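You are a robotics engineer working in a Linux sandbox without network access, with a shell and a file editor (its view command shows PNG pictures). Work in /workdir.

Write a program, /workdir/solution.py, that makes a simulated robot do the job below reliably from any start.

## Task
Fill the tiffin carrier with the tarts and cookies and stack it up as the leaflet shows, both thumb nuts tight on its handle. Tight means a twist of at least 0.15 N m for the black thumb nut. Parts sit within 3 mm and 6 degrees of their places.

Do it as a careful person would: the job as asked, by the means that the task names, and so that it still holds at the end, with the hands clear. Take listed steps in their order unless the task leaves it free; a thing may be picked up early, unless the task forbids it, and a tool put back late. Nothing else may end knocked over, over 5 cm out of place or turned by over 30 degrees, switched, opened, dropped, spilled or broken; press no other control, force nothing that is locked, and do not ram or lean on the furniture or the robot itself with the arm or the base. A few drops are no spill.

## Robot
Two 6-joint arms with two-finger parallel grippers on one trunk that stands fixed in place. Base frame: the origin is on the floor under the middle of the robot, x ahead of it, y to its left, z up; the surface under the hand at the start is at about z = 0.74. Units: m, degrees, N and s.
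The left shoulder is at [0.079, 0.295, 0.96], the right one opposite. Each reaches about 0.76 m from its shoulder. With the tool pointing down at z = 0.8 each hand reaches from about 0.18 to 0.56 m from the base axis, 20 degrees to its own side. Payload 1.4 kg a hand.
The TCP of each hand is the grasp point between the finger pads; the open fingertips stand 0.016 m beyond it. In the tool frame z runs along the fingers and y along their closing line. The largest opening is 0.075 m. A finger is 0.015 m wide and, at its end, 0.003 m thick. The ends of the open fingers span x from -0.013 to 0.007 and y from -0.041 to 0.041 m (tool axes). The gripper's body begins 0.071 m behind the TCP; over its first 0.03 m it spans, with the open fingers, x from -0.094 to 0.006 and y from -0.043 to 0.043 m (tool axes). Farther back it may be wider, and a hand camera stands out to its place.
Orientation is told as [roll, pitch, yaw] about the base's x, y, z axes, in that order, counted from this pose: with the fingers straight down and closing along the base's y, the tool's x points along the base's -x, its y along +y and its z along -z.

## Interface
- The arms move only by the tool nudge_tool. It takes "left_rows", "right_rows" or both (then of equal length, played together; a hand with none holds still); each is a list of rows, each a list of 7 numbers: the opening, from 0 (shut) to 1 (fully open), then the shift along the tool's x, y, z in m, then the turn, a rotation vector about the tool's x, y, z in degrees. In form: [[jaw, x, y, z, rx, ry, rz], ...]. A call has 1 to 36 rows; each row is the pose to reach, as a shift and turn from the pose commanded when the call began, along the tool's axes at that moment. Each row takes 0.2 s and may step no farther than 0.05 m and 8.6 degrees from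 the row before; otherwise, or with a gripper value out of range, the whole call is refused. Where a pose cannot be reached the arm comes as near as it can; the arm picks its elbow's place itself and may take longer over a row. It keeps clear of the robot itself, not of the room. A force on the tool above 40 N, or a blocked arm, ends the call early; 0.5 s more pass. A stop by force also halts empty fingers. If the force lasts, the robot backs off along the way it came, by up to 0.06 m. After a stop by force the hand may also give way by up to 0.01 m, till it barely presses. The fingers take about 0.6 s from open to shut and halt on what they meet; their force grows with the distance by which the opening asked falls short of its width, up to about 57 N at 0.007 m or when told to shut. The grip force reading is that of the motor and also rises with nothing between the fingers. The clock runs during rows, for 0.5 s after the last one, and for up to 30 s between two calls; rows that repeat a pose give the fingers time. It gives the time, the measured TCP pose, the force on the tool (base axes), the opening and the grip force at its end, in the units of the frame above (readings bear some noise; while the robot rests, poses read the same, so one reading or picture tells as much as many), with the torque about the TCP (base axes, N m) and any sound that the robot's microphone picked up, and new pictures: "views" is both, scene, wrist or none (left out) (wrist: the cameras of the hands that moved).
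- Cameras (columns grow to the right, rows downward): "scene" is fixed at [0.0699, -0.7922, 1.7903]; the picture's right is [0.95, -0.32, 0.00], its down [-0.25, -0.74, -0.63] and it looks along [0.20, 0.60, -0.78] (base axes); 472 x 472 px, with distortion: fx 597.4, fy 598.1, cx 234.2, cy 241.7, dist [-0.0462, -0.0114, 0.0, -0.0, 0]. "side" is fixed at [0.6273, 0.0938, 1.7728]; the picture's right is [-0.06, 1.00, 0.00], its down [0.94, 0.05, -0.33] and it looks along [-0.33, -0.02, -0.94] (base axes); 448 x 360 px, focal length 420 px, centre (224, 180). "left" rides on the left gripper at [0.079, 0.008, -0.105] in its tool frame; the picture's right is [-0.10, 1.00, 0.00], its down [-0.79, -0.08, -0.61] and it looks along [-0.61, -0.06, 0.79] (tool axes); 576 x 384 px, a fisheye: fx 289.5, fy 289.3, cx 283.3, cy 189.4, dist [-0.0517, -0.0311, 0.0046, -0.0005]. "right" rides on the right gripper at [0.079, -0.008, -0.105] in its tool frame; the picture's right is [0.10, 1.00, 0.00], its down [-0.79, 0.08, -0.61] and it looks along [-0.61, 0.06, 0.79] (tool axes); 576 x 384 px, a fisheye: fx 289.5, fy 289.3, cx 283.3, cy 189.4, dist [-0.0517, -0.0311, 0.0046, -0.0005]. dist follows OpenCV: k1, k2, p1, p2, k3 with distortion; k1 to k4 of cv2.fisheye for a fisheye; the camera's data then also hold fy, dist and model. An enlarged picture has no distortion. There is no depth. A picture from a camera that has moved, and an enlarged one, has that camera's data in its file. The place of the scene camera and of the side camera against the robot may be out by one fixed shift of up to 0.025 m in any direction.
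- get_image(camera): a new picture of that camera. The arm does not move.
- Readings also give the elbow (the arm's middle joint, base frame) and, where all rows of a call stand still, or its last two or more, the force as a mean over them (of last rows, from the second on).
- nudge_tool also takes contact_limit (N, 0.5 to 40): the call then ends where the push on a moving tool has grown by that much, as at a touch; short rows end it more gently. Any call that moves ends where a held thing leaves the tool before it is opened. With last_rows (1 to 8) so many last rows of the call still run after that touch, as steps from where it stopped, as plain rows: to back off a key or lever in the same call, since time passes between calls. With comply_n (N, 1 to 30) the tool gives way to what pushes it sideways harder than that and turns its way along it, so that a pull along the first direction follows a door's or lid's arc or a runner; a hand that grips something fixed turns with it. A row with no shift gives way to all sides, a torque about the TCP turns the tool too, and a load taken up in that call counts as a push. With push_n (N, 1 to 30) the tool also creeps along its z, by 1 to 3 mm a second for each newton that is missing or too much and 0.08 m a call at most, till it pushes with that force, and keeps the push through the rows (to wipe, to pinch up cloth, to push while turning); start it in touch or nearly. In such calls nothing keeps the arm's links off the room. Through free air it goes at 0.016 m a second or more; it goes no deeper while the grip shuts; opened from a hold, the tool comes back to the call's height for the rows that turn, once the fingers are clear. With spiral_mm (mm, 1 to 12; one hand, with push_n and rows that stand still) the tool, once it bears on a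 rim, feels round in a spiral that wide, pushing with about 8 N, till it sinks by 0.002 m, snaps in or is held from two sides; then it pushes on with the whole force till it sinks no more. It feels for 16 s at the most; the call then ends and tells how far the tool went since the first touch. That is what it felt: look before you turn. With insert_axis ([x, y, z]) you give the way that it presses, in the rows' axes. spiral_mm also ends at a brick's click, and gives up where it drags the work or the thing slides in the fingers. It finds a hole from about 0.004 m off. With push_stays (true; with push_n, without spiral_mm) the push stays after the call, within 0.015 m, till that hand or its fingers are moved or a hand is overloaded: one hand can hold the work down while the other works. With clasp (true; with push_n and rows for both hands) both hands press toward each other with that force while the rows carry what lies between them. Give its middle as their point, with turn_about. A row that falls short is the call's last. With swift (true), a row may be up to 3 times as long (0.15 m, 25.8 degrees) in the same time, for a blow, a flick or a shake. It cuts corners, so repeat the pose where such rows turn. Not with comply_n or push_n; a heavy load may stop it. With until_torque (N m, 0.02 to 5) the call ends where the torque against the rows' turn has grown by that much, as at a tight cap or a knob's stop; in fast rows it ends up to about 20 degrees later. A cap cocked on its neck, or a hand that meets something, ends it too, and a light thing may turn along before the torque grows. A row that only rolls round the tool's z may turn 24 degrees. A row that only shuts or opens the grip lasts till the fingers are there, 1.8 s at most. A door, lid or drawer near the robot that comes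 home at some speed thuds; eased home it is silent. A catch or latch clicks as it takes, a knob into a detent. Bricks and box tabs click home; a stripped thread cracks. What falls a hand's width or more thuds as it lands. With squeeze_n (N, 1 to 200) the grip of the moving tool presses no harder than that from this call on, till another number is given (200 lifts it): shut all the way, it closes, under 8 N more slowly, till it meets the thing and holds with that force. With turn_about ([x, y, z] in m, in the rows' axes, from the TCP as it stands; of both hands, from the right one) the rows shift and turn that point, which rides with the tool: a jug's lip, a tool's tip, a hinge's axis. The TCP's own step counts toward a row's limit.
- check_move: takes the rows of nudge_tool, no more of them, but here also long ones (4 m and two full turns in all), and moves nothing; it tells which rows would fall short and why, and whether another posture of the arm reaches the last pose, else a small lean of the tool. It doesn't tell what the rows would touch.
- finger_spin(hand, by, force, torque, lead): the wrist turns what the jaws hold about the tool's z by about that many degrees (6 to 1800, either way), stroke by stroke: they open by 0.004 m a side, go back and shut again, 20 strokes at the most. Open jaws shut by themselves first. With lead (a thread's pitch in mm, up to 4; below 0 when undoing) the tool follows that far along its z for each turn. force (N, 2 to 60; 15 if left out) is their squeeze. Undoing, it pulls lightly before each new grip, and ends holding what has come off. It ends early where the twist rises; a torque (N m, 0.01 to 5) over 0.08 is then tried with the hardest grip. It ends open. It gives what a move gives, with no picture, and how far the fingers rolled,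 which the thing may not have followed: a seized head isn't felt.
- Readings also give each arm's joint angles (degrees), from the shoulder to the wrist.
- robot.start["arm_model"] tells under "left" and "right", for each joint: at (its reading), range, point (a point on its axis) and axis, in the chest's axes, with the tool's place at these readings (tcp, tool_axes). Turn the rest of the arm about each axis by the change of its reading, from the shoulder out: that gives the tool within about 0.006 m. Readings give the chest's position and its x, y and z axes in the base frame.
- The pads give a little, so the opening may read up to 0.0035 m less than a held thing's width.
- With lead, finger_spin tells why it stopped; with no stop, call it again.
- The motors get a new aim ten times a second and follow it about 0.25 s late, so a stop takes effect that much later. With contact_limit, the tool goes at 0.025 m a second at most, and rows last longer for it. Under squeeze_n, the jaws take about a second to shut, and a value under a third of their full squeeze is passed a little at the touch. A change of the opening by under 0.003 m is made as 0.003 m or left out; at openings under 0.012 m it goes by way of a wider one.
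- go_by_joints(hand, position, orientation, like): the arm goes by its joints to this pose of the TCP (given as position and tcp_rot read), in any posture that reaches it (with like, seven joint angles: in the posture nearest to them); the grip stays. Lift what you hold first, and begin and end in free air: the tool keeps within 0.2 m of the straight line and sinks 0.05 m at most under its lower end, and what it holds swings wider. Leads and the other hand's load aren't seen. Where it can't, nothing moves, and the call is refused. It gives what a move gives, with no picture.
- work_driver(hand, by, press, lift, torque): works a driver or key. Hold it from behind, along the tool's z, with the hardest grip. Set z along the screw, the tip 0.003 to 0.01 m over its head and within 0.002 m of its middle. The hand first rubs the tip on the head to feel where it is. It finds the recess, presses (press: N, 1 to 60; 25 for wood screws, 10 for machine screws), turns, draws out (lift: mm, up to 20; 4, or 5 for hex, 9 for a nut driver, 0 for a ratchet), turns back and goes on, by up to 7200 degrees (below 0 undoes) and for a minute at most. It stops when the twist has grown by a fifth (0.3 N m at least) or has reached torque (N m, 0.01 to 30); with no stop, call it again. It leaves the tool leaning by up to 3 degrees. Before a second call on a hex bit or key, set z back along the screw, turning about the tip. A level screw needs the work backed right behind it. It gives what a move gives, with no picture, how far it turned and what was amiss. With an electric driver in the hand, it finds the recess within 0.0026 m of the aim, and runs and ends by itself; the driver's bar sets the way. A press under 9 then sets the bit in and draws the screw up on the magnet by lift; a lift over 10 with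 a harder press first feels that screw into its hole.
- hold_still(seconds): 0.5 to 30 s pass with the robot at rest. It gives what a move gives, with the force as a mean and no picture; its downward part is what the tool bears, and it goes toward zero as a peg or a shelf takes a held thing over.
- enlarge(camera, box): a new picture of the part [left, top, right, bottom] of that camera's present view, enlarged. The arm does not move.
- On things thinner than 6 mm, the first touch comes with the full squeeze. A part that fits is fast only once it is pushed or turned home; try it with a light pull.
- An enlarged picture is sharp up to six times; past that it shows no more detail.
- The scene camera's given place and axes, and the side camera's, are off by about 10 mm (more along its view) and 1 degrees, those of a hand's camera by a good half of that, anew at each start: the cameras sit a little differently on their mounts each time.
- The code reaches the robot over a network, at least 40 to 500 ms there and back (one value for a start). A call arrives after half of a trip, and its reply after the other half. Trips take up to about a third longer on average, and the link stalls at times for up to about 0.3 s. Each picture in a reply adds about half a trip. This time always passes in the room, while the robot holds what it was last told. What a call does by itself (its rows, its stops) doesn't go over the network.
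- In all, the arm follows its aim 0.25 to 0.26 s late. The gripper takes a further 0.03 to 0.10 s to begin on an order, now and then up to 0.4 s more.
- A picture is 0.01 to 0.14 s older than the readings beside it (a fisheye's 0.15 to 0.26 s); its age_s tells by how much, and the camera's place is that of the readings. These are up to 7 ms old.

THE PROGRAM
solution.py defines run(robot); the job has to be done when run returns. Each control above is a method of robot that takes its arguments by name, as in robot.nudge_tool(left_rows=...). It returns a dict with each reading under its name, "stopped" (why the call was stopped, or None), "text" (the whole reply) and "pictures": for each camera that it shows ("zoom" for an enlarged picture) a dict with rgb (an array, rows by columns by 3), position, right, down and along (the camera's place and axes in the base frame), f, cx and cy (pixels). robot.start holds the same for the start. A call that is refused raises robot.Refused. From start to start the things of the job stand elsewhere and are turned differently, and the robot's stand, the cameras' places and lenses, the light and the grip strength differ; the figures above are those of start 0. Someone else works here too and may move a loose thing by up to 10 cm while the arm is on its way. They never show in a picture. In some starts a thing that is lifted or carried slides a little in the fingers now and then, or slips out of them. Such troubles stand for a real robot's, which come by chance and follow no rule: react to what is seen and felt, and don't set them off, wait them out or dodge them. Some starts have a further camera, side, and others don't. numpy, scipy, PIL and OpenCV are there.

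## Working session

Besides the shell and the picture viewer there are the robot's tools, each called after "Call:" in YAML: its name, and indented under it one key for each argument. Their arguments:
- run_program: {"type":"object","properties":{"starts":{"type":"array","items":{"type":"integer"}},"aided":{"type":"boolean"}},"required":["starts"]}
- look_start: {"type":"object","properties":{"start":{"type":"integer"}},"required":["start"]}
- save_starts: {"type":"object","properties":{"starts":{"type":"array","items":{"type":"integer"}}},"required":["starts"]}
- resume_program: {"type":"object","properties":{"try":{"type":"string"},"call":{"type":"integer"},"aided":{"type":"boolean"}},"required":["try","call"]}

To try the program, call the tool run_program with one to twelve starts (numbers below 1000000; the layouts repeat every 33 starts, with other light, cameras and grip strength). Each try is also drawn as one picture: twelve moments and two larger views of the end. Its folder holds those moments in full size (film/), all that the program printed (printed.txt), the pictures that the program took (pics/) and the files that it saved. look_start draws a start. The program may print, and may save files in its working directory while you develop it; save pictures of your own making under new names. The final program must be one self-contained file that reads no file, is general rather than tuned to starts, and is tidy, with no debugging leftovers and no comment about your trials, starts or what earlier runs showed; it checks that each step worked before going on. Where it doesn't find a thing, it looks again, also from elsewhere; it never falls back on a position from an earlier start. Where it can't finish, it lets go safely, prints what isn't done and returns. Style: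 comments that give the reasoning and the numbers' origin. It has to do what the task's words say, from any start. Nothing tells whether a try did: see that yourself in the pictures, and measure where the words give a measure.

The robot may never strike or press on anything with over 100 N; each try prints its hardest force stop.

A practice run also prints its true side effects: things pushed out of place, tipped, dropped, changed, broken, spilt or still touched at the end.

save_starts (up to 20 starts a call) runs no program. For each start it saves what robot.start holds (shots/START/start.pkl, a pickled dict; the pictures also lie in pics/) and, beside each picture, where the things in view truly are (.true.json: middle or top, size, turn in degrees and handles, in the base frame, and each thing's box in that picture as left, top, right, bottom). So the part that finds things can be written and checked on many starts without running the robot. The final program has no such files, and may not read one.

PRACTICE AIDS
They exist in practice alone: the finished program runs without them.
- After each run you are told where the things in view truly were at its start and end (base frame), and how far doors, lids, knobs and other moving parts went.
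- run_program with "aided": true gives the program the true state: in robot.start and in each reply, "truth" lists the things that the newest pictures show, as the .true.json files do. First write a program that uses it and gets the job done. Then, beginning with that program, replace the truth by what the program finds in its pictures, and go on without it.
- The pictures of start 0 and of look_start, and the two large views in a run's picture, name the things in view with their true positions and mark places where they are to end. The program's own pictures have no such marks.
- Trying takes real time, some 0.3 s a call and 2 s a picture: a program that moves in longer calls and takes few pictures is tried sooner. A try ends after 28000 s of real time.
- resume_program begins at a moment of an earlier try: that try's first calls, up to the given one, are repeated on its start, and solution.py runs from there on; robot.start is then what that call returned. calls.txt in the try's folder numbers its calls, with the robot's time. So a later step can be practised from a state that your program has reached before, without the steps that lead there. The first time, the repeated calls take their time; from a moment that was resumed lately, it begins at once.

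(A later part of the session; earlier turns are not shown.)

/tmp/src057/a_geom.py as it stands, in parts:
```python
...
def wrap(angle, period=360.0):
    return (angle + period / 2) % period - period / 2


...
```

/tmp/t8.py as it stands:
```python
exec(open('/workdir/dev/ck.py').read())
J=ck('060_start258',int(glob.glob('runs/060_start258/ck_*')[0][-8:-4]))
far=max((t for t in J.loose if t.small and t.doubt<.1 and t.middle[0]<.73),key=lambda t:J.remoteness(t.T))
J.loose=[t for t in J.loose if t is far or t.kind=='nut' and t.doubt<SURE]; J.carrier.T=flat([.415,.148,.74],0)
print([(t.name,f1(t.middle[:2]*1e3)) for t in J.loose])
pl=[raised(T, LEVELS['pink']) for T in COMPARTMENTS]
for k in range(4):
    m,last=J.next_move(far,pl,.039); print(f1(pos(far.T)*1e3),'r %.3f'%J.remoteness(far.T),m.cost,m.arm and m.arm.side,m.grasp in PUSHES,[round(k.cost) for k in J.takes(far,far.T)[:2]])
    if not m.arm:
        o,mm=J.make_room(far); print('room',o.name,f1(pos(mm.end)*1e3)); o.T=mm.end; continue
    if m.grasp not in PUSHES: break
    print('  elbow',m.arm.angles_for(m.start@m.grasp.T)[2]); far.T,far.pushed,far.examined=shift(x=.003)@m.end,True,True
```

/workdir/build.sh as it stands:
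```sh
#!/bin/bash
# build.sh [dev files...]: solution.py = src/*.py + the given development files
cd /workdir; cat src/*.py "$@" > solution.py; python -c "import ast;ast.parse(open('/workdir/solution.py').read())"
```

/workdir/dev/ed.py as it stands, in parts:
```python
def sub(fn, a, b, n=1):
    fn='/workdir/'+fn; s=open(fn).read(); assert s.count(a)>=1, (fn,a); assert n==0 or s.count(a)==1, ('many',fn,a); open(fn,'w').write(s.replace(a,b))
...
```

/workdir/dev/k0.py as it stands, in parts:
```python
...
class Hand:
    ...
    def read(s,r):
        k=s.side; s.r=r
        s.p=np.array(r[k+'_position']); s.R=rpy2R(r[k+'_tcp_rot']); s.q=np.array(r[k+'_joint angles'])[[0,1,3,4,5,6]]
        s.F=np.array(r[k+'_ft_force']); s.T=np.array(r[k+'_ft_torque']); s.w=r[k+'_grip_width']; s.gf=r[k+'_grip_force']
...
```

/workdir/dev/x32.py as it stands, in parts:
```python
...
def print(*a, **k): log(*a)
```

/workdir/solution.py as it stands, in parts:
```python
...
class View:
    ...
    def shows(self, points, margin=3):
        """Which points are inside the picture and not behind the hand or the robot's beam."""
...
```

```bash
cd /workdir; ./build.sh; head -22 solution.py; python -m pyflakes solution.py 2>&1 | head; python - <<'E'
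import re,ast
s=open('solution.py').read(); t=ast.parse(s)
names=[n.name for n in ast.walk(t) if isinstance(n,(ast.FunctionDef,ast.ClassDef))]+[x.id for n in t.body if isinstance(n,ast.Assign) for tt in n.targets for x in ast.walk(tt) if isinstance(x,ast.Name)]
print([n for n in set(names) if len(re.findall(r'\b%s\b'%n,s))<2], len(s.split('\n')), max(map(len,s.split('\n'))))
E
grep -n -i "start [0-9]\|trial\|earlier run\|open(\|pickle" solution.py | head; diff -r /tmp/src057 src | grep '^>' | cut -c1-175
```

```text
import math
from functools import partial
from itertools import product

import cv2
import numpy as np
from scipy.spatial import ConvexHull
from scipy.spatial.transform import Rotation

# ---------------------------------------------------------------------------------------------
# Poses. A pose is a 4 x 4 matrix; lengths are in metres and angles in degrees.
# ---------------------------------------------------------------------------------------------
MM = 1e-3
UP = np.array([0.0, 0.0, 1.0])
TABLE = 0.74  # height of the table, as the task gives it
BEAM_FACE, BEAM_LEVELS = 0.162, (0.8, 0.847)  # the beam that carries the arms, as its own cameras show it
TOOL_DOWN = np.diag([-1.0, 1.0, -1.0, 1.0])  # the tool at roll = pitch = yaw = 0


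class Failed(Exception):
    """A step could not be done."""

python3.13: No module named pyflakes
['wrap'] 2551 152
>         self.pushed = False
> class Push:
>     """A way to push a small part sideways with the back of one finger, in the part's frame.
> 
>     Rolled on its side, the hand can lie flatter than for any grasp, and so reaches some 25 mm farther.
>     """
> 
>     def __init__(self, side):
>         self.opening = self.parting = OPEN
>         tip = np.array([8, -30 * side, 9]) * MM  # past the part's middle, 9 mm clear of it, at half its height
>         self.T = tool(tip, 0, 72) @ turn(z=75 * side) @ shift(0, side * OPEN / 2, -TIP[2])
>         self.stroke, self.travel = shift(y=55 * MM * side), shift(y=45 * MM * side)  # the hand's, and the part's
> 
> 
>     """Grasps with the flattest hand whose camera stays off the table, for a small part at the end of the reach."""
>             for tilt, z, beyond, cost in ((50, 11, 3.5, 6), (55, 15, 4, 11), (55, 15, 1.5, 21))]
> PUSHES = [Push(side) for side in SIDES]
> LIGHT_HOLD = 2.2  # the touch leaves a pastry held with either about 1.5 N or about 3 N
>         """At full stretch a part seems a centimetre off till it is seen from close by; so the grasp is chosen anew, or None."""
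>         return None if i is None else grasps[i]
> 
>     def remoteness(self, T):
>         return min(norm((pos(T) - arm.kin.waist)[:2]) for arm in self.arms)
> 
>     def is_remote(self, thing):
>         """This far from both waists, a small part can only be taken with the elbow nearly straight."""
>         return thing.small and self.remoteness(thing.T) > 0.665
> 
>     def best_push(self, thing):
>         """The cheapest push, if there is an easy one, that brings a small part over a centimetre nearer to one of the arms."""
>         balls, best = near_balls(self.balls(thing), pos(thing.T)), Move(25.0)
>         for push, yaw in product(PUSHES, range(-90, 90, 5)):
>             start = flat([*pos(thing.T)[:2], max(thing.T[2, 3], TABLE)], yaw)
>             end = start @ push.travel
>             gain, room = self.remoteness(start) - self.remoteness(end), (norm(balls[:, :3] - pos(end)) - balls[:, 3]).min(initial=1.0)
>             for arm in self.arms if gain > 0.01 and room > 0.03 else ():
>                 cost = sum(best_pose(arm, np.array([T @ push.T]), OPEN, balls, HOVER, watched=pos(start))[0]
>                            for T in (start, start @ push.stroke))
>                 best = min(best, Move(cost + (0.04 - gain) / (2 * MM), arm, push, start, end), key=lambda move: move.cost)
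>         return best
>         """Take the thing up. Gives False, with the hand empty, if a new plan is called for."""
>             if not grasp:
>                 return False
>         if grasp in PUSHES:
>             self.push(arm, thing, grasp)
>             return False
>         # Where a hold falls under 0.6 of the set squeeze, the fingers shut by 3 mm more, which can dent a pastry.
>         light = thing.kind == "pastry" and arm.reply[arm.side + "_grip_force"] < LIGHT_HOLD
>         arm.follow([lifted(arm.T, HOVER)], pace=0.012, **({"squeeze_n": 1} if light else {}))
>     def push(self, arm, thing, push):
>         """Make the stroke from beside the part, draw back from it, and see where it has got to."""
>         end = thing.T @ push.stroke @ push.T
>         if not arm.follow([end], pace=0.005, rest=2):
>             raise Failed("the hand met something beside the %s" % thing.name)
>         thing.T, thing.pushed = thing.T @ push.travel, True
>         arm.follow([thing.T @ push.T, lifted(thing.T @ push.T, HOVER)], pace=0.008, rest=0, shake=True)
>         thing.examined = self.look_at_part(arm, thing)
> 
>             return min(named, key=lambda t: (not self.in_carrier(t), t in awkward, self.is_remote(t), not t.examined, t.doubt))
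>         # A part at the very end of the reach is pushed nearer, and then on till it is easy to take.
>         if self.is_remote(thing) and thing.doubt < SURE and all(take.cost > (5 if thing.pushed else 25) for take in takes):
>             push = self.best_push(thing)
>             if push.arm or thing.pushed:
>                 return push, False
```

```bash
cd /workdir; grep -n "def wrap" -A4 src/*.py; cat build.sh; head -3 src/a_geom.py
```

```text
src/a_geom.py:65:def wrap(angle, period=360.0):
src/a_geom.py-66-    return (angle + period / 2) % period - period / 2
src/a_geom.py-67-
src/a_geom.py-68-
src/a_geom.py-69-def heading(v):
#!/bin/bash
# build.sh [dev files...]: solution.py = src/*.py + the given development files
cd /workdir; cat src/*.py "$@" > solution.py; python -c "import ast;ast.parse(open('/workdir/solution.py').read())"
import math
from functools import partial
from itertools import product
```

```bash
cd /workdir; python - <<'E'
exec(open('dev/ed.py').read())
sub('src/a_geom.py','''def wrap(angle, period=360.0):
    return (angle + period / 2) % period - period / 2


''','')
s=open('src/a_geom.py').read()
open('src/a_geom.py','w').write('''"""Fill the tiffin carrier and stack it up as the leaflet shows.

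The order is: green tier, four pineapple tarts, yellow tier, four chocolate tarts, pink tier, four cashew
cookies, lid, handle, and the two thumb nuts.

The arms' readings are millimetres and degrees off, so all is steered by the hands' cameras. A tour of the
table finds the parts and calibrates the arms. Then the outline of each part's model is fitted to close
pictures, before the grip, in the hand, and together with the carrier. After any setback, what is held is set
down and the table is looked over again.
"""
'''+s)
E
./build.sh; grep -n "wrap(" solution.py; OMP_NUM_THREADS=1 python /tmp/t8.py 2>&1 | tail -3; rm -rf /tmp/src061; cp -r src /tmp/src061; cp solution.py /tmp/solution061.py
```

```text
687.0 49.9 740.0 r 0.675 7.019415193275374 right True [11, 12]
  elbow 45.22455343396942
667.5 88.9 740.0 r 0.643 2.3638168884378157 left False [1, 1]
```

Call:
run_program:
  starts: [266,269,272,275,278,281,284,287,290,291,293,296]

```text
start 266: the program ran to its end; ended at 3851 s after 1712 calls; force stops 0; side effects: none; picture: runs/061_start266/film.png
truly, at the start (base frame, m): tiffin carrier base middle [0.513, 0.078, 0.803], turned -93.0 degrees; green tiffin tier middle [0.398, 0.409, 0.755], turned 164.0 degrees; baked pineapple tart middle [0.37, -0.093, 0.759], turned 106.0 degrees; baked pineapple tart middle [0.325, -0.262, 0.751], turned -168.0 degrees; baked pineapple tart middle [0.458, -0.258, 0.751], turned -142.0 degrees; baked pineapple tart middle [0.364, -0.214, 0.754], turned -164.0 degrees; yellow tiffin tier middle [0.399, 0.249, 0.755], turned 6.0 degrees; chocolate tart middle [0.69, -0.148, 0.751], turned -55.0 degrees; chocolate tart middle [0.628, -0.116, 0.751], turned 47.0 degrees; chocolate tart middle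 [0.543, -0.107, 0.759], turned -97.0 degrees; chocolate tart middle [0.286, 0.049, 0.751], turned -175.0 degrees; pink tiffin tier middle [0.581, 0.407, 0.755], turned 176.0 degrees; cashew cookie middle [0.32, 0.132, 0.751], turned -152.0 degrees; cashew cookie middle [0.657, -0.057, 0.751], turned -40.0 degrees; cashew cookie middle [0.345, 0.044, 0.751], turned 90.0 degrees; cashew cookie middle [0.48, -0.188, 0.759], turned 2.0 degrees
truly, at the end (base frame, m): tiffin carrier base middle [0.404, 0.107, 0.803], turned -103.0 degrees; green tiffin tier middle [0.404, 0.107, 0.763], turned 77.0 degrees; baked pineapple tart middle [0.42, 0.08, 0.763], turned 105.0 degrees; baked pineapple tart middle [0.43, 0.123, 0.763], turned -157.0 degrees; yellow tiffin tier middle [0.404, 0.106, 0.793], turned 77.0 degrees; chocolate tart middle [0.378, 0.09, 0.793], turned -56.0 degrees; chocolate tart middle [0.431, 0.124, 0.793], turned 89.0 degrees; chocolate tart middle [0.42, 0.081, 0.793], turned -66.0 degrees; chocolate tart middle [0.386, 0.132, 0.793], turned -174.0 degrees; pink tiffin tier middle [0.404, 0.106, 0.823], turned 77.0 degrees; cashew cookie middle [0.419, 0.08, 0.822], turned -151.0 degrees; cashew cookie middle [0.388, 0.132, 0.822], turned 49.0 degrees; blue tiffin lid middle [0.404, 0.106, 0.852], turned -103.0 degrees; tiffin handle middle [0.404, 0.106, 0.875], turned -103.0 degrees; black thumb nut middle [0.419, 0.171, 0.861], turned -68.0 degrees; black thumb nut middle [0.389, 0.042, 0.861], turned -125.0 degrees
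Setback with the yellow tier: the yellow slipped in the fingers.
Setback with the pink tier: the pink is not at its place.
The carrier is filled and stacked, and both nuts are tight.

start 269: the program ran to its end; ended at 2672 s after 1335 calls; force stops 0; side effects: none; picture: runs/061_start269/film.png
truly, at the start (base frame, m): tiffin carrier base middle [0.487, 0.109, 0.803], turned -5.0 degrees; green tiffin tier middle [0.326, 0.447, 0.755], turned -16.0 degrees; baked pineapple tart middle [0.332, 0.077, 0.751], turned -40.0 degrees; baked pineapple tart middle [0.593, -0.095, 0.751], turned 42.0 degrees; baked pineapple tart middle [0.25, -0.019, 0.751], turned -24.0 degrees; baked pineapple tart middle [0.313, 0.125, 0.751], turned -72.0 degrees; yellow tiffin tier middle [0.326, 0.299, 0.755], turned 0.0 degrees; chocolate tart middle [0.291, -0.107, 0.755], turned -39.0 degrees; chocolate tart middle [0.529, 0.212, 0.751], turned 21.0 degrees; chocolate tart middle [0.586, 0.212, 0.751], turned 160.0 degrees; chocolate tart middle [0.326, -0.053, 0.759], turned -130.0 degrees; pink tiffin tier middle [0.628, 0.478, 0.755], turned 76.0 degrees; cashew cookie middle [0.269, 0.074, 0.751], turned 176.0 degrees; cashew cookie middle [0.637, 0.026, 0.751], turned 118.0 degrees; cashew cookie middle [0.4, -0.154, 0.755], turned -85.0 degrees; cashew cookie middle [0.445, -0.044, 0.759], turned -137.0 degrees
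truly, at the end (base frame, m): tiffin carrier base middle [0.411, 0.137, 0.803], turned 66.0 degrees; green tiffin tier middle [0.411, 0.137, 0.763], turned -114.0 degrees; baked pineapple tart middle [0.399, 0.167, 0.763], turned -168.0 degrees; baked pineapple tart middle [0.381, 0.125, 0.763], turned 33.0 degrees; baked pineapple tart middle [0.421, 0.108, 0.763], turned -4.0 degrees; baked pineapple tart middle [0.44, 0.147, 0.763], turned 10.0 degrees; yellow tiffin tier middle [0.411, 0.138, 0.793], turned -114.0 degrees; chocolate tart middle [0.422, 0.107, 0.793], turned -12.0 degrees; chocolate tart middle [0.4, 0.167, 0.793], turned -16.0 degrees; chocolate tart middle [0.382, 0.126, 0.793], turned -167.0 degrees; chocolate tart middle [0.442, 0.149, 0.793], turned -67.0 degrees; pink tiffin tier middle [0.411, 0.137, 0.823], turned 66.0 degrees; cashew cookie middle [0.421, 0.107, 0.822], turned 168.0 degrees; cashew cookie middle [0.441, 0.148, 0.822], turned 151.0 degrees; cashew cookie middle [0.399, 0.166, 0.822], turned -119.0 degrees; blue tiffin lid middle [0.411, 0.137, 0.852], turned -114.0 degrees
The carrier is filled and stacked, and both nuts are tight.

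start 272: the program ran to its end; ended at 4001 s after 1770 calls; force stops 0; side effects: none; picture: runs/061_start272/film.png
truly, at the start (base frame, m): tiffin carrier base middle [0.538, 0.045, 0.803], turned -89.0 degrees; green tiffin tier middle [0.377, 0.369, 0.755], turned 102.0 degrees; baked pineapple tart middle [0.615, -0.118, 0.751], turned 146.0 degrees; baked pineapple tart middle [0.681, -0.017, 0.751], turned 148.0 degrees; baked pineapple tart middle [0.674, -0.195, 0.751], turned 91.0 degrees; baked pineapple tart middle [0.406, -0.308, 0.751], turned -45.0 degrees; yellow tiffin tier middle [0.395, 0.2, 0.755], turned 0.0 degrees; chocolate tart middle [0.368, 0.01, 0.751], turned -14.0 degrees; chocolate tart middle [0.497, -0.167, 0.759], turned 24.0 degrees; chocolate tart middle [0.629, 0.01, 0.751], turned 179.0 degrees; chocolate tart middle [0.368, -0.154, 0.759], turned 140.0 degrees; pink tiffin tier middle [0.593, 0.353, 0.755], turned 2.0 degrees; cashew cookie middle [0.308, -0.022, 0.751], turned 21.0 degrees; cashew cookie middle [0.482, -0.076, 0.759], turned -91.0 degrees; cashew cookie middle [0.335, -0.298, 0.751], turned -54.0 degrees; cashew cookie middle [0.299, -0.142, 0.751], turned -144.0 degrees
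truly, at the end (base frame, m): tiffin carrier base middle [0.462, 0.035, 0.803], turned -97.0 degrees; green tiffin tier middle [0.462, 0.035, 0.763], turned 83.0 degrees; baked pineapple tart middle [0.485, 0.053, 0.763], turned -177.0 degrees; baked pineapple tart middle [0.438, 0.015, 0.763], turned 50.0 degrees; baked pineapple tart middle [0.48, 0.011, 0.763], turned 100.0 degrees; baked pineapple tart middle [0.444, 0.059, 0.763], turned 83.0 degrees; yellow tiffin tier middle [0.462, 0.034, 0.793], turned 83.0 degrees; chocolate tart middle [0.444, 0.059, 0.793], turned -95.0 degrees; chocolate tart middle [0.487, 0.053, 0.793], turned 60.0 degrees; chocolate tart middle [0.438, 0.015, 0.793], turned -177.0 degrees; pink tiffin tier middle [0.462, 0.035, 0.823], turned -97.0 degrees; cashew cookie middle [0.487, 0.055, 0.823], turned 16.0 degrees; cashew cookie middle [0.438, 0.016, 0.823], turned -31.0 degrees; cashew cookie middle [0.482, 0.011, 0.823], turned -137.0 degrees; blue tiffin lid middle [0.462, 0.035, 0.852], turned -97.0 degrees; tiffin handle middle [0.462, 0.021, 0.854], turned 7.0 degrees
Setback with tightening the nuts: the nut is not to be seen on its rod.
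Setback with putting on the nuts: the carrier is not at its place.
Setback with putting on the nuts: the carrier is not at its place.
Setback with putting on the nuts: the carrier is not at its place.
Setback with putting on the nuts: the carrier is not at its place.
Setback with putting on the nuts: the carrier is not at its place.
The carrier is filled and stacked, and both nuts are tight.

start 275: the program ran to its end; ended at 3254 s after 1465 calls; force stops 0; side effects: none; picture: runs/061_start275/film.png
truly, at the start (base frame, m): tiffin carrier base middle [0.44, -0.05, 0.803], turned -90.0 degrees; green tiffin tier middle [0.281, 0.258, 0.755], turned -169.0 degrees; baked pineapple tart middle [0.559, -0.194, 0.751], turned -159.0 degrees; baked pineapple tart middle [0.215, -0.115, 0.751], turned 94.0 degrees; baked pineapple tart middle [0.365, -0.405, 0.751], turned -75.0 degrees; baked pineapple tart middle [0.566, -0.074, 0.751], turned -14.0 degrees; yellow tiffin tier middle [0.305, 0.114, 0.755], turned -4.0 degrees; chocolate tart middle [0.386, -0.185, 0.759], turned 69.0 degrees; chocolate tart middle [0.5, -0.17, 0.755], turned 72.0 degrees; chocolate tart middle [0.324, -0.122, 0.751], turned 28.0 degrees; chocolate tart middle [0.55, -0.263, 0.751], turned -96.0 degrees; pink tiffin tier middle [0.479, 0.262, 0.755], turned -5.0 degrees; cashew cookie middle [0.22, -0.198, 0.751], turned 121.0 degrees; cashew cookie middle [0.202, -0.282, 0.751], turned -113.0 degrees; cashew cookie middle [0.243, -0.399, 0.751], turned 89.0 degrees; cashew cookie middle [0.298, -0.396, 0.751], turned 81.0 degrees
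truly, at the end (base frame, m): tiffin carrier base middle [0.441, -0.047, 0.803], turned -92.0 degrees; green tiffin tier middle [0.442, -0.047, 0.763], turned -92.0 degrees; baked pineapple tart middle [0.464, -0.027, 0.763], turned -132.0 degrees; baked pineapple tart middle [0.419, -0.07, 0.763], turned 106.0 degrees; baked pineapple tart middle [0.464, -0.071, 0.763], turned -94.0 degrees; yellow tiffin tier middle [0.442, -0.047, 0.793], turned -92.0 degrees; chocolate tart middle [0.463, -0.026, 0.793], turned 106.0 degrees; chocolate tart middle [0.42, -0.024, 0.793], turned 129.0 degrees; chocolate tart middle [0.464, -0.069, 0.793], turned -179.0 degrees; chocolate tart middle [0.418, -0.069, 0.793], turned -55.0 degrees; pink tiffin tier middle [0.441, -0.048, 0.823], turned -92.0 degrees; cashew cookie middle [0.418, -0.07, 0.822], turned -151.0 degrees; cashew cookie middle [0.462, -0.072, 0.822], turned 36.0 degrees; cashew cookie middle [0.464, -0.028, 0.822], turned 173.0 degrees; blue tiffin lid middle [0.441, -0.048, 0.852], turned -92.0 degrees; tiffin handle middle [0.441, -0.048, 0.875], turned -92.0 degrees
Setback with the four chocolate pastries: the chocolate slipped in the fingers.
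The carrier is filled and stacked, and both nuts are tight.

start 278: the program ran to its end; ended at 2999 s after 1487 calls; force stops 0; side effects: none; picture: runs/061_start278/film.png
truly, at the start (base frame, m): tiffin carrier base middle [0.492, 0.008, 0.803], turned 4.0 degrees; green tiffin tier middle [0.31, 0.305, 0.755], turned -95.0 degrees; baked pineapple tart middle [0.536, -0.137, 0.751], turned 107.0 degrees; baked pineapple tart middle [0.284, -0.213, 0.759], turned 29.0 degrees; baked pineapple tart middle [0.543, -0.28, 0.751], turned 176.0 degrees; baked pineapple tart middle [0.396, -0.176, 0.759], turned 12.0 degrees; yellow tiffin tier middle [0.285, 0.146, 0.755], turned 5.0 degrees; chocolate tart middle [0.208, -0.151, 0.751], turned -8.0 degrees; chocolate tart middle [0.487, -0.282, 0.759], turned -162.0 degrees; chocolate tart middle [0.297, -0.402, 0.751], turned 175.0 degrees; chocolate tart middle [0.608, -0.189, 0.751], turned -179.0 degrees; pink tiffin tier middle [0.498, 0.31, 0.755], turned 95.0 degrees; cashew cookie middle [0.468, -0.134, 0.759], turned -155.0 degrees; cashew cookie middle [0.354, -0.362, 0.751], turned 109.0 degrees; cashew cookie middle [0.48, -0.189, 0.759], turned -140.0 degrees; cashew cookie middle [0.256, -0.109, 0.755], turned 94.0 degrees
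truly, at the end (base frame, m): tiffin carrier base middle [0.434, 0.007, 0.803], turned 90.0 degrees; green tiffin tier middle [0.434, 0.007, 0.763], turned -89.0 degrees; baked pineapple tart middle [0.456, -0.015, 0.763], turned 46.0 degrees; baked pineapple tart middle [0.412, -0.016, 0.763], turned 74.0 degrees; baked pineapple tart middle [0.457, 0.03, 0.763], turned -124.0 degrees; baked pineapple tart middle [0.41, 0.028, 0.763], turned 131.0 degrees; yellow tiffin tier middle [0.434, 0.007, 0.793], turned -90.0 degrees; chocolate tart middle [0.414, 0.03, 0.793], turned -53.0 degrees; chocolate tart middle [0.456, -0.015, 0.793], turned -145.0 degrees; chocolate tart middle [0.412, -0.015, 0.793], turned -163.0 degrees; pink tiffin tier middle [0.434, 0.007, 0.823], turned 91.0 degrees; cashew cookie middle [0.413, -0.015, 0.822], turned -113.0 degrees; cashew cookie middle [0.456, -0.016, 0.822], turned 179.0 degrees; cashew cookie middle [0.41, 0.028, 0.822], turned 113.0 degrees; blue tiffin lid middle [0.434, 0.007, 0.852], turned -90.0 degrees; tiffin handle middle [0.434, 0.007, 0.875], turned -90.0 degrees
Setback with the four cashew pastries: the cashew is not at its place.
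The carrier is filled and stacked, and both nuts are tight.

start 281: the program ran to its end; ended at 4820 s after 2329 calls; force stops 0; side effects: tiffin chocolate0 broken; tiffin cashew2 broken; picture: runs/061_start281/film.png
truly, at the start (base frame, m): tiffin carrier base middle [0.537, -0.046, 0.803], turned -91.0 degrees; green tiffin tier middle [0.422, 0.25, 0.755], turned 9.0 degrees; baked pineapple tart middle [0.705, -0.087, 0.751], turned 130.0 degrees; baked pineapple tart middle [0.566, -0.358, 0.754], turned -141.0 degrees; baked pineapple tart middle [0.294, -0.367, 0.751], turned 69.0 degrees; baked pineapple tart middle [0.36, -0.085, 0.751], turned 83.0 degrees; yellow tiffin tier middle [0.403, 0.11, 0.755], turned 0.0 degrees; chocolate tart middle [0.31, -0.107, 0.751], turned -8.0 degrees; chocolate tart middle [0.471, -0.396, 0.751], turned 120.0 degrees; chocolate tart middle [0.542, -0.175, 0.759], turned 126.0 degrees; chocolate tart middle [0.42, -0.337, 0.759], turned 64.0 degrees; pink tiffin tier middle [0.737, 0.18, 0.755], turned -74.0 degrees; cashew cookie middle [0.311, -0.164, 0.751], turned 46.0 degrees; cashew cookie middle [0.479, -0.158, 0.756], turned 111.0 degrees; cashew cookie middle [0.699, -0.184, 0.751], turned 61.0 degrees; cashew cookie middle [0.368, -0.138, 0.751], turned 126.0 degrees
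truly, at the end (base frame, m): tiffin carrier base middle [0.468, -0.015, 0.803], turned -108.0 degrees; green tiffin tier middle [0.468, -0.015, 0.763], turned 72.0 degrees; baked pineapple tart middle [0.439, -0.03, 0.763], turned -161.0 degrees; baked pineapple tart middle [0.481, -0.043, 0.763], turned 9.0 degrees; baked pineapple tart middle [0.455, 0.014, 0.763], turned -114.0 degrees; baked pineapple tart middle [0.496, -0.001, 0.763], turned 140.0 degrees; yellow tiffin tier middle [0.468, -0.015, 0.793], turned 72.0 degrees; chocolate tart middle [0.44, -0.03, 0.793], turned -29.0 degrees; chocolate tart middle [0.483, -0.042, 0.793], turned 137.0 degrees; chocolate tart middle [0.455, 0.012, 0.793], turned -98.0 degrees; chocolate tart middle [0.495, -0.001, 0.793], turned 91.0 degrees; pink tiffin tier middle [0.468, -0.015, 0.823], turned -108.0 degrees; cashew cookie middle [0.44, -0.029, 0.823], turned 26.0 degrees; cashew cookie middle [0.482, -0.041, 0.823], turned 43.0 degrees; cashew cookie middle [0.485, -0.003, 0.828], turned -131.0 degrees; cashew cookie middle [0.454, 0.014, 0.823], turned 140.0 degrees
Setback with setting the base ready: the handle slipped in the fingers.
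Setback with the four pineapple pastries: the pineapple slipped in the fingers.
Setback with the pink tier: the pink would not go onto the rods.
Setback with the pink tier: the pink is no longer in the hand.
Setback with the four cashew pastries: the fingers did not close on the cashew.
Setback with the four cashew pastries: the cashew slipped in the fingers.
Setback with the four cashew pastries: the fingers did not close on the cashew.
Setback with the four cashew pastries: no cashew is to be seen.
Setback with the four cashew pastries: the left hand fell short of its goal.
Setback with the four cashew pastries: no cashew is to be seen.
Setback with the four cashew pastries: no cashew is to be seen.
Setback with the four cashew pastries: no cashew is to be seen.
Not done: the four cashew pastries, the lid, the handle, putting on the nuts, tightening the nuts.

start 284: the program ran to its end; ended at 3054 s after 1373 calls; force stops 0; side effects: none; picture: runs/061_start284/film.png
truly, at the start (base frame, m): tiffin carrier base middle [0.433, 0.091, 0.803], turned -92.0 degrees; green tiffin tier middle [0.274, 0.428, 0.755], turned 52.0 degrees; baked pineapple tart middle [0.477, -0.07, 0.759], turned 75.0 degrees; baked pineapple tart middle [0.589, -0.162, 0.751], turned 52.0 degrees; baked pineapple tart middle [0.257, -0.002, 0.754], turned -5.0 degrees; baked pineapple tart middle [0.543, -0.032, 0.751], turned 126.0 degrees; yellow tiffin tier middle [0.288, 0.252, 0.755], turned -9.0 degrees; chocolate tart middle [0.471, -0.137, 0.759], turned 70.0 degrees; chocolate tart middle [0.322, -0.019, 0.759], turned 48.0 degrees; chocolate tart middle [0.59, 0.082, 0.751], turned -117.0 degrees; chocolate tart middle [0.336, -0.158, 0.759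], turned -172.0 degrees; pink tiffin tier middle [0.497, 0.407, 0.755], turned -3.0 degrees; cashew cookie middle [0.203, -0.04, 0.751], turned -90.0 degrees; cashew cookie middle [0.326, -0.246, 0.751], turned 58.0 degrees; cashew cookie middle [0.411, -0.032, 0.759], turned 67.0 degrees; cashew cookie middle [0.328, -0.094, 0.759], turned 91.0 degrees
truly, at the end (base frame, m): tiffin carrier base middle [0.436, 0.098, 0.803], turned -89.0 degrees; green tiffin tier middle [0.437, 0.098, 0.763], turned 91.0 degrees; baked pineapple tart middle [0.416, 0.074, 0.763], turned 106.0 degrees; baked pineapple tart middle [0.415, 0.119, 0.763], turned 171.0 degrees; baked pineapple tart middle [0.459, 0.12, 0.763], turned 102.0 degrees; baked pineapple tart middle [0.46, 0.076, 0.763], turned 148.0 degrees; yellow tiffin tier middle [0.437, 0.098, 0.793], turned -89.0 degrees; chocolate tart middle [0.458, 0.077, 0.793], turned 49.0 degrees; chocolate tart middle [0.414, 0.12, 0.793], turned -98.0 degrees; chocolate tart middle [0.416, 0.076, 0.793], turned -159.0 degrees; pink tiffin tier middle [0.436, 0.098, 0.823], turned -88.0 degrees; cashew cookie middle [0.414, 0.119, 0.822], turned 166.0 degrees; cashew cookie middle [0.458, 0.121, 0.822], turned 129.0 degrees; cashew cookie middle [0.459, 0.076, 0.822], turned 135.0 degrees; blue tiffin lid middle [0.436, 0.098, 0.852], turned 92.0 degrees; tiffin handle middle [0.436, 0.098, 0.875], turned -88.0 degrees
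Setback with the green tier: the green slipped in the fingers.
Setback with the green tier: the green slipped in the fingers.
The carrier is filled and stacked, and both nuts are tight.

start 287: the program ran to its end; ended at 2977 s after 1345 calls; force stops 0; side effects: none; picture: runs/061_start287/film.png
truly, at the start (base frame, m): tiffin carrier base middle [0.622, 0.138, 0.803], turned -75.0 degrees; green tiffin tier middle [0.395, 0.539, 0.755], turned -50.0 degrees; baked pineapple tart middle [0.628, -0.012, 0.751], turned -102.0 degrees; baked pineapple tart middle [0.535, -0.142, 0.759], turned 168.0 degrees; baked pineapple tart middle [0.674, -0.164, 0.751], turned 68.0 degrees; baked pineapple tart middle [0.319, 0.009, 0.751], turned -4.0 degrees; yellow tiffin tier middle [0.41, 0.33, 0.755], turned 101.0 degrees; chocolate tart middle [0.424, -0.065, 0.759], turned -151.0 degrees; chocolate tart middle [0.394, 0.191, 0.751], turned 150.0 degrees; chocolate tart middle [0.543, 0.007, 0.759], turned -90.0 degrees; chocolate tart middle [0.668, -0.095, 0.751], turned -130.0 degrees; pink tiffin tier middle [0.615, 0.456, 0.755], turned -11.0 degrees; cashew cookie middle [0.431, -0.13, 0.759], turned 154.0 degrees; cashew cookie middle [0.476, -0.04, 0.759], turned -176.0 degrees; cashew cookie middle [0.375, -0.223, 0.751], turned 48.0 degrees; cashew cookie middle [0.432, -0.191, 0.751], turned 100.0 degrees
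truly, at the end (base frame, m): tiffin carrier base middle [0.348, 0.122, 0.803], turned -92.0 degrees; green tiffin tier middle [0.348, 0.122, 0.763], turned -92.0 degrees; baked pineapple tart middle [0.368, 0.099, 0.763], turned -120.0 degrees; baked pineapple tart middle [0.324, 0.1, 0.763], turned 75.0 degrees; baked pineapple tart middle [0.325, 0.145, 0.763], turned 156.0 degrees; baked pineapple tart middle [0.37, 0.143, 0.763], turned 68.0 degrees; yellow tiffin tier middle [0.348, 0.122, 0.793], turned 88.0 degrees; chocolate tart middle [0.369, 0.099, 0.793], turned -153.0 degrees; chocolate tart middle [0.326, 0.144, 0.793], turned 117.0 degrees; chocolate tart middle [0.371, 0.143, 0.793], turned -1.0 degrees; chocolate tart middle [0.324, 0.101, 0.793], turned 167.0 degrees; pink tiffin tier middle [0.347, 0.122, 0.823], turned -92.0 degrees; cashew cookie middle [0.369, 0.098, 0.822], turned 152.0 degrees; cashew cookie middle [0.371, 0.144, 0.822], turned -119.0 degrees; cashew cookie middle [0.325, 0.101, 0.822], turned 63.0 degrees; cashew cookie middle [0.325, 0.145, 0.822], turned -143.0 degrees
The carrier is filled and stacked, and both nuts are tight.

start 290: the program ran to its end; ended at 3017 s after 1285 calls; force stops 0; side effects: none; picture: runs/061_start290/film.png
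truly, at the start (base frame, m): tiffin carrier base middle [0.559, 0.1, 0.803], turned -21.0 degrees; green tiffin tier middle [0.329, 0.453, 0.755], turned 86.0 degrees; baked pineapple tart middle [0.42, -0.007, 0.756], turned 148.0 degrees; baked pineapple tart middle [0.489, -0.062, 0.759], turned 106.0 degrees; baked pineapple tart middle [0.393, -0.189, 0.759], turned 120.0 degrees; baked pineapple tart middle [0.269, 0.031, 0.751], turned 31.0 degrees; yellow tiffin tier middle [0.324, 0.232, 0.755], turned 12.0 degrees; chocolate tart middle [0.547, -0.026, 0.755], turned 44.0 degrees; chocolate tart middle [0.26, -0.145, 0.751], turned -119.0 degrees; chocolate tart middle [0.61, -0.013, 0.751], turned -111.0 degrees; chocolate tart middle [0.275, -0.025, 0.751], turned -28.0 degrees; pink tiffin tier middle [0.509, 0.436, 0.755], turned -95.0 degrees; cashew cookie middle [0.609, -0.181, 0.751], turned 49.0 degrees; cashew cookie middle [0.411, -0.283, 0.751], turned 94.0 degrees; cashew cookie middle [0.27, -0.246, 0.751], turned -87.0 degrees; cashew cookie middle [0.635, -0.102, 0.751], turned 72.0 degrees
truly, at the end (base frame, m): tiffin carrier base middle [0.363, 0.083, 0.803], turned -75.0 degrees; green tiffin tier middle [0.363, 0.083, 0.763], turned 105.0 degrees; baked pineapple tart middle [0.346, 0.056, 0.763], turned -128.0 degrees; baked pineapple tart middle [0.337, 0.1, 0.763], turned -133.0 degrees; baked pineapple tart middle [0.379, 0.11, 0.763], turned 153.0 degrees; yellow tiffin tier middle [0.363, 0.083, 0.793], turned 105.0 degrees; chocolate tart middle [0.379, 0.11, 0.793], turned 87.0 degrees; chocolate tart middle [0.337, 0.099, 0.793], turned -58.0 degrees; chocolate tart middle [0.389, 0.067, 0.793], turned -87.0 degrees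; chocolate tart middle [0.347, 0.056, 0.793], turned -41.0 degrees; pink tiffin tier middle [0.363, 0.083, 0.823], turned -75.0 degrees; cashew cookie middle [0.379, 0.108, 0.822], turned 112.0 degrees; cashew cookie middle [0.347, 0.055, 0.822], turned -101.0 degrees; cashew cookie middle [0.389, 0.066, 0.822], turned 25.0 degrees; blue tiffin lid middle [0.363, 0.083, 0.852], turned -75.0 degrees; tiffin handle middle [0.363, 0.083, 0.875], turned 105.0 degrees
The carrier is filled and stacked, and both nuts are tight.

start 291: the program ran to its end; ended at 2258 s after 939 calls; force stops 0; side effects: tiffin chocolate2 broken; picture: runs/061_start291/film.png
truly, at the start (base frame, m): tiffin carrier base middle [0.531, 0.139, 0.803], turned -95.0 degrees; green tiffin tier middle [0.393, 0.451, 0.755], turned -4.0 degrees; baked pineapple tart middle [0.36, -0.06, 0.759], turned 87.0 degrees; baked pineapple tart middle [0.504, 0.008, 0.759], turned 130.0 degrees; baked pineapple tart middle [0.332, 0.1, 0.751], turned 119.0 degrees; baked pineapple tart middle [0.457, -0.057, 0.759], turned 144.0 degrees; yellow tiffin tier middle [0.367, 0.298, 0.755], turned 3.0 degrees; chocolate tart middle [0.316, 0.026, 0.751], turned 42.0 degrees; chocolate tart middle [0.308, -0.166, 0.751], turned 87.0 degrees; chocolate tart middle [0.644, 0.215, 0.751], turned 108.0 degrees; chocolate tart middle [0.695, 0.149, 0.751], turned -119.0 degrees; pink tiffin tier middle [0.648, 0.518, 0.755], turned 180.0 degrees; cashew cookie middle [0.442, -0.222, 0.751], turned -69.0 degrees; cashew cookie middle [0.632, 0.009, 0.751], turned -81.0 degrees; cashew cookie middle [0.705, 0.013, 0.751], turned 17.0 degrees; cashew cookie middle [0.322, -0.229,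 0.751], turned -124.0 degrees
truly, at the end (base frame, m): tiffin carrier base middle [0.42, 0.133, 0.803], turned -91.0 degrees; green tiffin tier middle [0.419, 0.133, 0.763], turned -91.0 degrees; baked pineapple tart middle [0.398, 0.155, 0.763], turned 131.0 degrees; baked pineapple tart middle [0.397, 0.112, 0.763], turned 69.0 degrees; baked pineapple tart middle [0.441, 0.111, 0.763], turned 75.0 degrees; baked pineapple tart middle [0.443, 0.154, 0.763], turned -143.0 degrees; yellow tiffin tier middle [0.419, 0.133, 0.793], turned 90.0 degrees; chocolate tart middle [0.385, 0.151, 0.793], turned 72.0 degrees; chocolate tart middle [0.441, 0.166, 0.793], turned -158.0 degrees; chocolate tart middle [0.442, 0.112, 0.793], turned 98.0 degrees; chocolate tart middle [0.399, 0.109, 0.793], turned -180.0 degrees; pink tiffin tier middle [0.427, 0.117, 0.84], turned 129.0 degrees; cashew cookie middle [0.442, -0.222, 0.751], turned -69.0 degrees; cashew cookie middle [0.632, 0.009, 0.751], turned -81.0 degrees; cashew cookie middle [0.705, 0.013, 0.751], turned 17.0 degrees; cashew cookie middle [0.322, -0.229, 0.751], turned -124.0 degrees
Setback with the green tier: the green slipped in the fingers.
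Setback with the four chocolate pastries: the chocolate slipped in the fingers.
Setback with the pink tier: the pink is no longer in the hand.
Setback with the pink tier: the pink does not sit in its place.
Setback with the pink tier: the pink does not sit in its place.
Setback with the pink tier: the left hand fell short of its goal.
Setback with the pink tier: the pink does not sit in its place.
Setback with the pink tier: the pink does not sit in its place.
Setback with the pink tier: the left hand fell short of its goal.
Setback with the pink tier: the pink does not sit in its place.
Not done: the pink tier, the four cashew pastries, the lid, the handle, putting on the nuts, tightening the nuts.

start 293: the program ran to its end; ended at 3088 s after 1443 calls; force stops 0; side effects: none; picture: runs/061_start293/film.png
truly, at the start (base frame, m): tiffin carrier base middle [0.443, 0.006, 0.803], turned 9.0 degrees; green tiffin tier middle [0.26, 0.335, 0.755], turned -131.0 degrees; baked pineapple tart middle [0.278, -0.048, 0.751], turned -53.0 degrees; baked pineapple tart middle [0.589, -0.173, 0.751], turned -79.0 degrees; baked pineapple tart middle [0.303, -0.409, 0.751], turned 168.0 degrees; baked pineapple tart middle [0.194, -0.092, 0.751], turned -151.0 degrees; yellow tiffin tier middle [0.28, 0.169, 0.755], turned 0.0 degrees; chocolate tart middle [0.409, -0.194, 0.759], turned 90.0 degrees; chocolate tart middle [0.35, -0.118, 0.759], turned 81.0 degrees; chocolate tart middle [0.213, -0.177, 0.751], turned 151.0 degrees; chocolate tart middle [0.472, -0.13, 0.759], turned -161.0 degrees; pink tiffin tier middle [0.445, 0.299, 0.755], turned -1.0 degrees; cashew cookie middle [0.358, -0.256, 0.759], turned -107.0 degrees;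 cashew cookie middle [0.538, -0.23, 0.751], turned 48.0 degrees; cashew cookie middle [0.451, -0.256, 0.759], turned 3.0 degrees; cashew cookie middle [0.359, -0.361, 0.751], turned 119.0 degrees
truly, at the end (base frame, m): tiffin carrier base middle [0.433, 0.015, 0.803], turned 91.0 degrees; green tiffin tier middle [0.433, 0.015, 0.763], turned 91.0 degrees; baked pineapple tart middle [0.409, -0.006, 0.763], turned -127.0 degrees; baked pineapple tart middle [0.454, 0.038, 0.763], turned -51.0 degrees; baked pineapple tart middle [0.454, -0.005, 0.763], turned -177.0 degrees; baked pineapple tart middle [0.41, 0.037, 0.763], turned 13.0 degrees; yellow tiffin tier middle [0.433, 0.016, 0.793], turned -89.0 degrees; chocolate tart middle [0.453, 0.038, 0.793], turned 92.0 degrees; chocolate tart middle [0.411, 0.036, 0.793], turned 83.0 degrees; chocolate tart middle [0.455, -0.006, 0.793], turned -147.0 degrees; chocolate tart middle [0.411, -0.007, 0.793], turned -130.0 degrees; pink tiffin tier middle [0.432, 0.015, 0.823], turned -89.0 degrees; cashew cookie middle [0.408, 0.038, 0.822], turned 59.0 degrees; cashew cookie middle [0.454, -0.007, 0.822], turned 3.0 degrees; cashew cookie middle [0.41, -0.008, 0.822], turned 107.0 degrees; cashew cookie middle [0.454, 0.038, 0.822], turned -165.0 degrees
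The carrier is filled and stacked, and both nuts are tight.

start 296: the program ran to its end; ended at 2781 s after 1458 calls; force stops 0; side effects: none; picture: runs/061_start296/film.png
truly, at the start (base frame, m): tiffin carrier base middle [0.462, -0.057, 0.803], turned -8.0 degrees; green tiffin tier middle [0.283, 0.338, 0.755], turned -180.0 degrees; baked pineapple tart middle [0.242, 0.011, 0.751], turned 106.0 degrees; baked pineapple tart middle [0.363, -0.316, 0.759], turned -4.0 degrees; baked pineapple tart middle [0.57, -0.158, 0.751], turned -101.0 degrees; baked pineapple tart middle [0.269, -0.097, 0.751], turned -142.0 degrees; yellow tiffin tier middle [0.287, 0.164, 0.755], turned -138.0 degrees; chocolate tart middle [0.508, -0.223, 0.751], turned 134.0 degrees; chocolate tart middle [0.217, -0.34, 0.751], turned -10.0 degrees; chocolate tart middle [0.185, -0.059, 0.751], turned -159.0 degrees; chocolate tart middle [0.328, -0.245, 0.759], turned -29.0 degrees; pink tiffin tier middle [0.552, 0.281, 0.755], turned -19.0 degrees; cashew cookie middle [0.439, -0.325, 0.759], turned -104.0 degrees; cashew cookie middle [0.194, -0.18, 0.751], turned 39.0 degrees; cashew cookie middle [0.274, -0.39, 0.751], turned 122.0 degrees; cashew cookie middle [0.516, -0.295, 0.751], turned 40.0 degrees
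truly, at the end (base frame, m): tiffin carrier base middle [0.428, -0.011, 0.803], turned -69.0 degrees; green tiffin tier middle [0.428, -0.011, 0.763], turned 111.0 degrees; baked pineapple tart middle [0.4, 0.001, 0.763], turned 97.0 degrees; baked pineapple tart middle [0.415, -0.039, 0.763], turned 46.0 degrees; baked pineapple tart middle [0.441, 0.018, 0.763], turned -56.0 degrees; baked pineapple tart middle [0.456, -0.024, 0.763], turned -92.0 degrees; yellow tiffin tier middle [0.428, -0.011, 0.793], turned 111.0 degrees; chocolate tart middle [0.414, -0.041, 0.793], turned -178.0 degrees; chocolate tart middle [0.455, -0.025, 0.793], turned 69.0 degrees; chocolate tart middle [0.439, 0.018, 0.793], turned 97.0 degrees; chocolate tart middle [0.399, 0.001, 0.793], turned -56.0 degrees; pink tiffin tier middle [0.427, -0.012, 0.823], turned -69.0 degrees; cashew cookie middle [0.399, 0.001, 0.822], turned -144.0 degrees; cashew cookie middle [0.455, -0.026, 0.822], turned 118.0 degrees; cashew cookie middle [0.414, -0.04, 0.822], turned -143.0 degrees; cashew cookie middle [0.438, 0.018, 0.822], turned 104.0 degrees
The carrier is filled and stacked, and both nuts are tight.
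```

```bash
cd /workdir; cmp solution.py /tmp/solution061.py && echo same; ls runs/061_start272 runs/061_start272/film; tail -n 12 runs/061_start272/printed.txt | cut -c1-300; sed -n 1,3p runs/061_start272/calls.txt | cut -c1-200
```

```text
same
runs/061_start272:
calls.txt
film
film.png
pics
printed.txt
solution.py

runs/061_start272/film:
00_0s.png
01_75s.png
02_170s.png
03_350s.png
04_698s.png
05_963s.png
06_1330s.png
07_1643s.png
08_2245s.png
09_3093s.png
10_3432s.png
11_4001s.png
Setback with tightening the nuts: the nut is not to be seen on its rod.
Setback with putting on the nuts: the carrier is not at its place.
Setback with putting on the nuts: the carrier is not at its place.
Setback with putting on the nuts: the carrier is not at its place.
Setback with putting on the nuts: the carrier is not at its place.
Setback with putting on the nuts: the carrier is not at its place.
The carrier is filled and stacked, and both nuts are tight.
1 5.6 s nudge_tool
2 6.7 s nudge_tool
3 9.1 s nudge_tool
```

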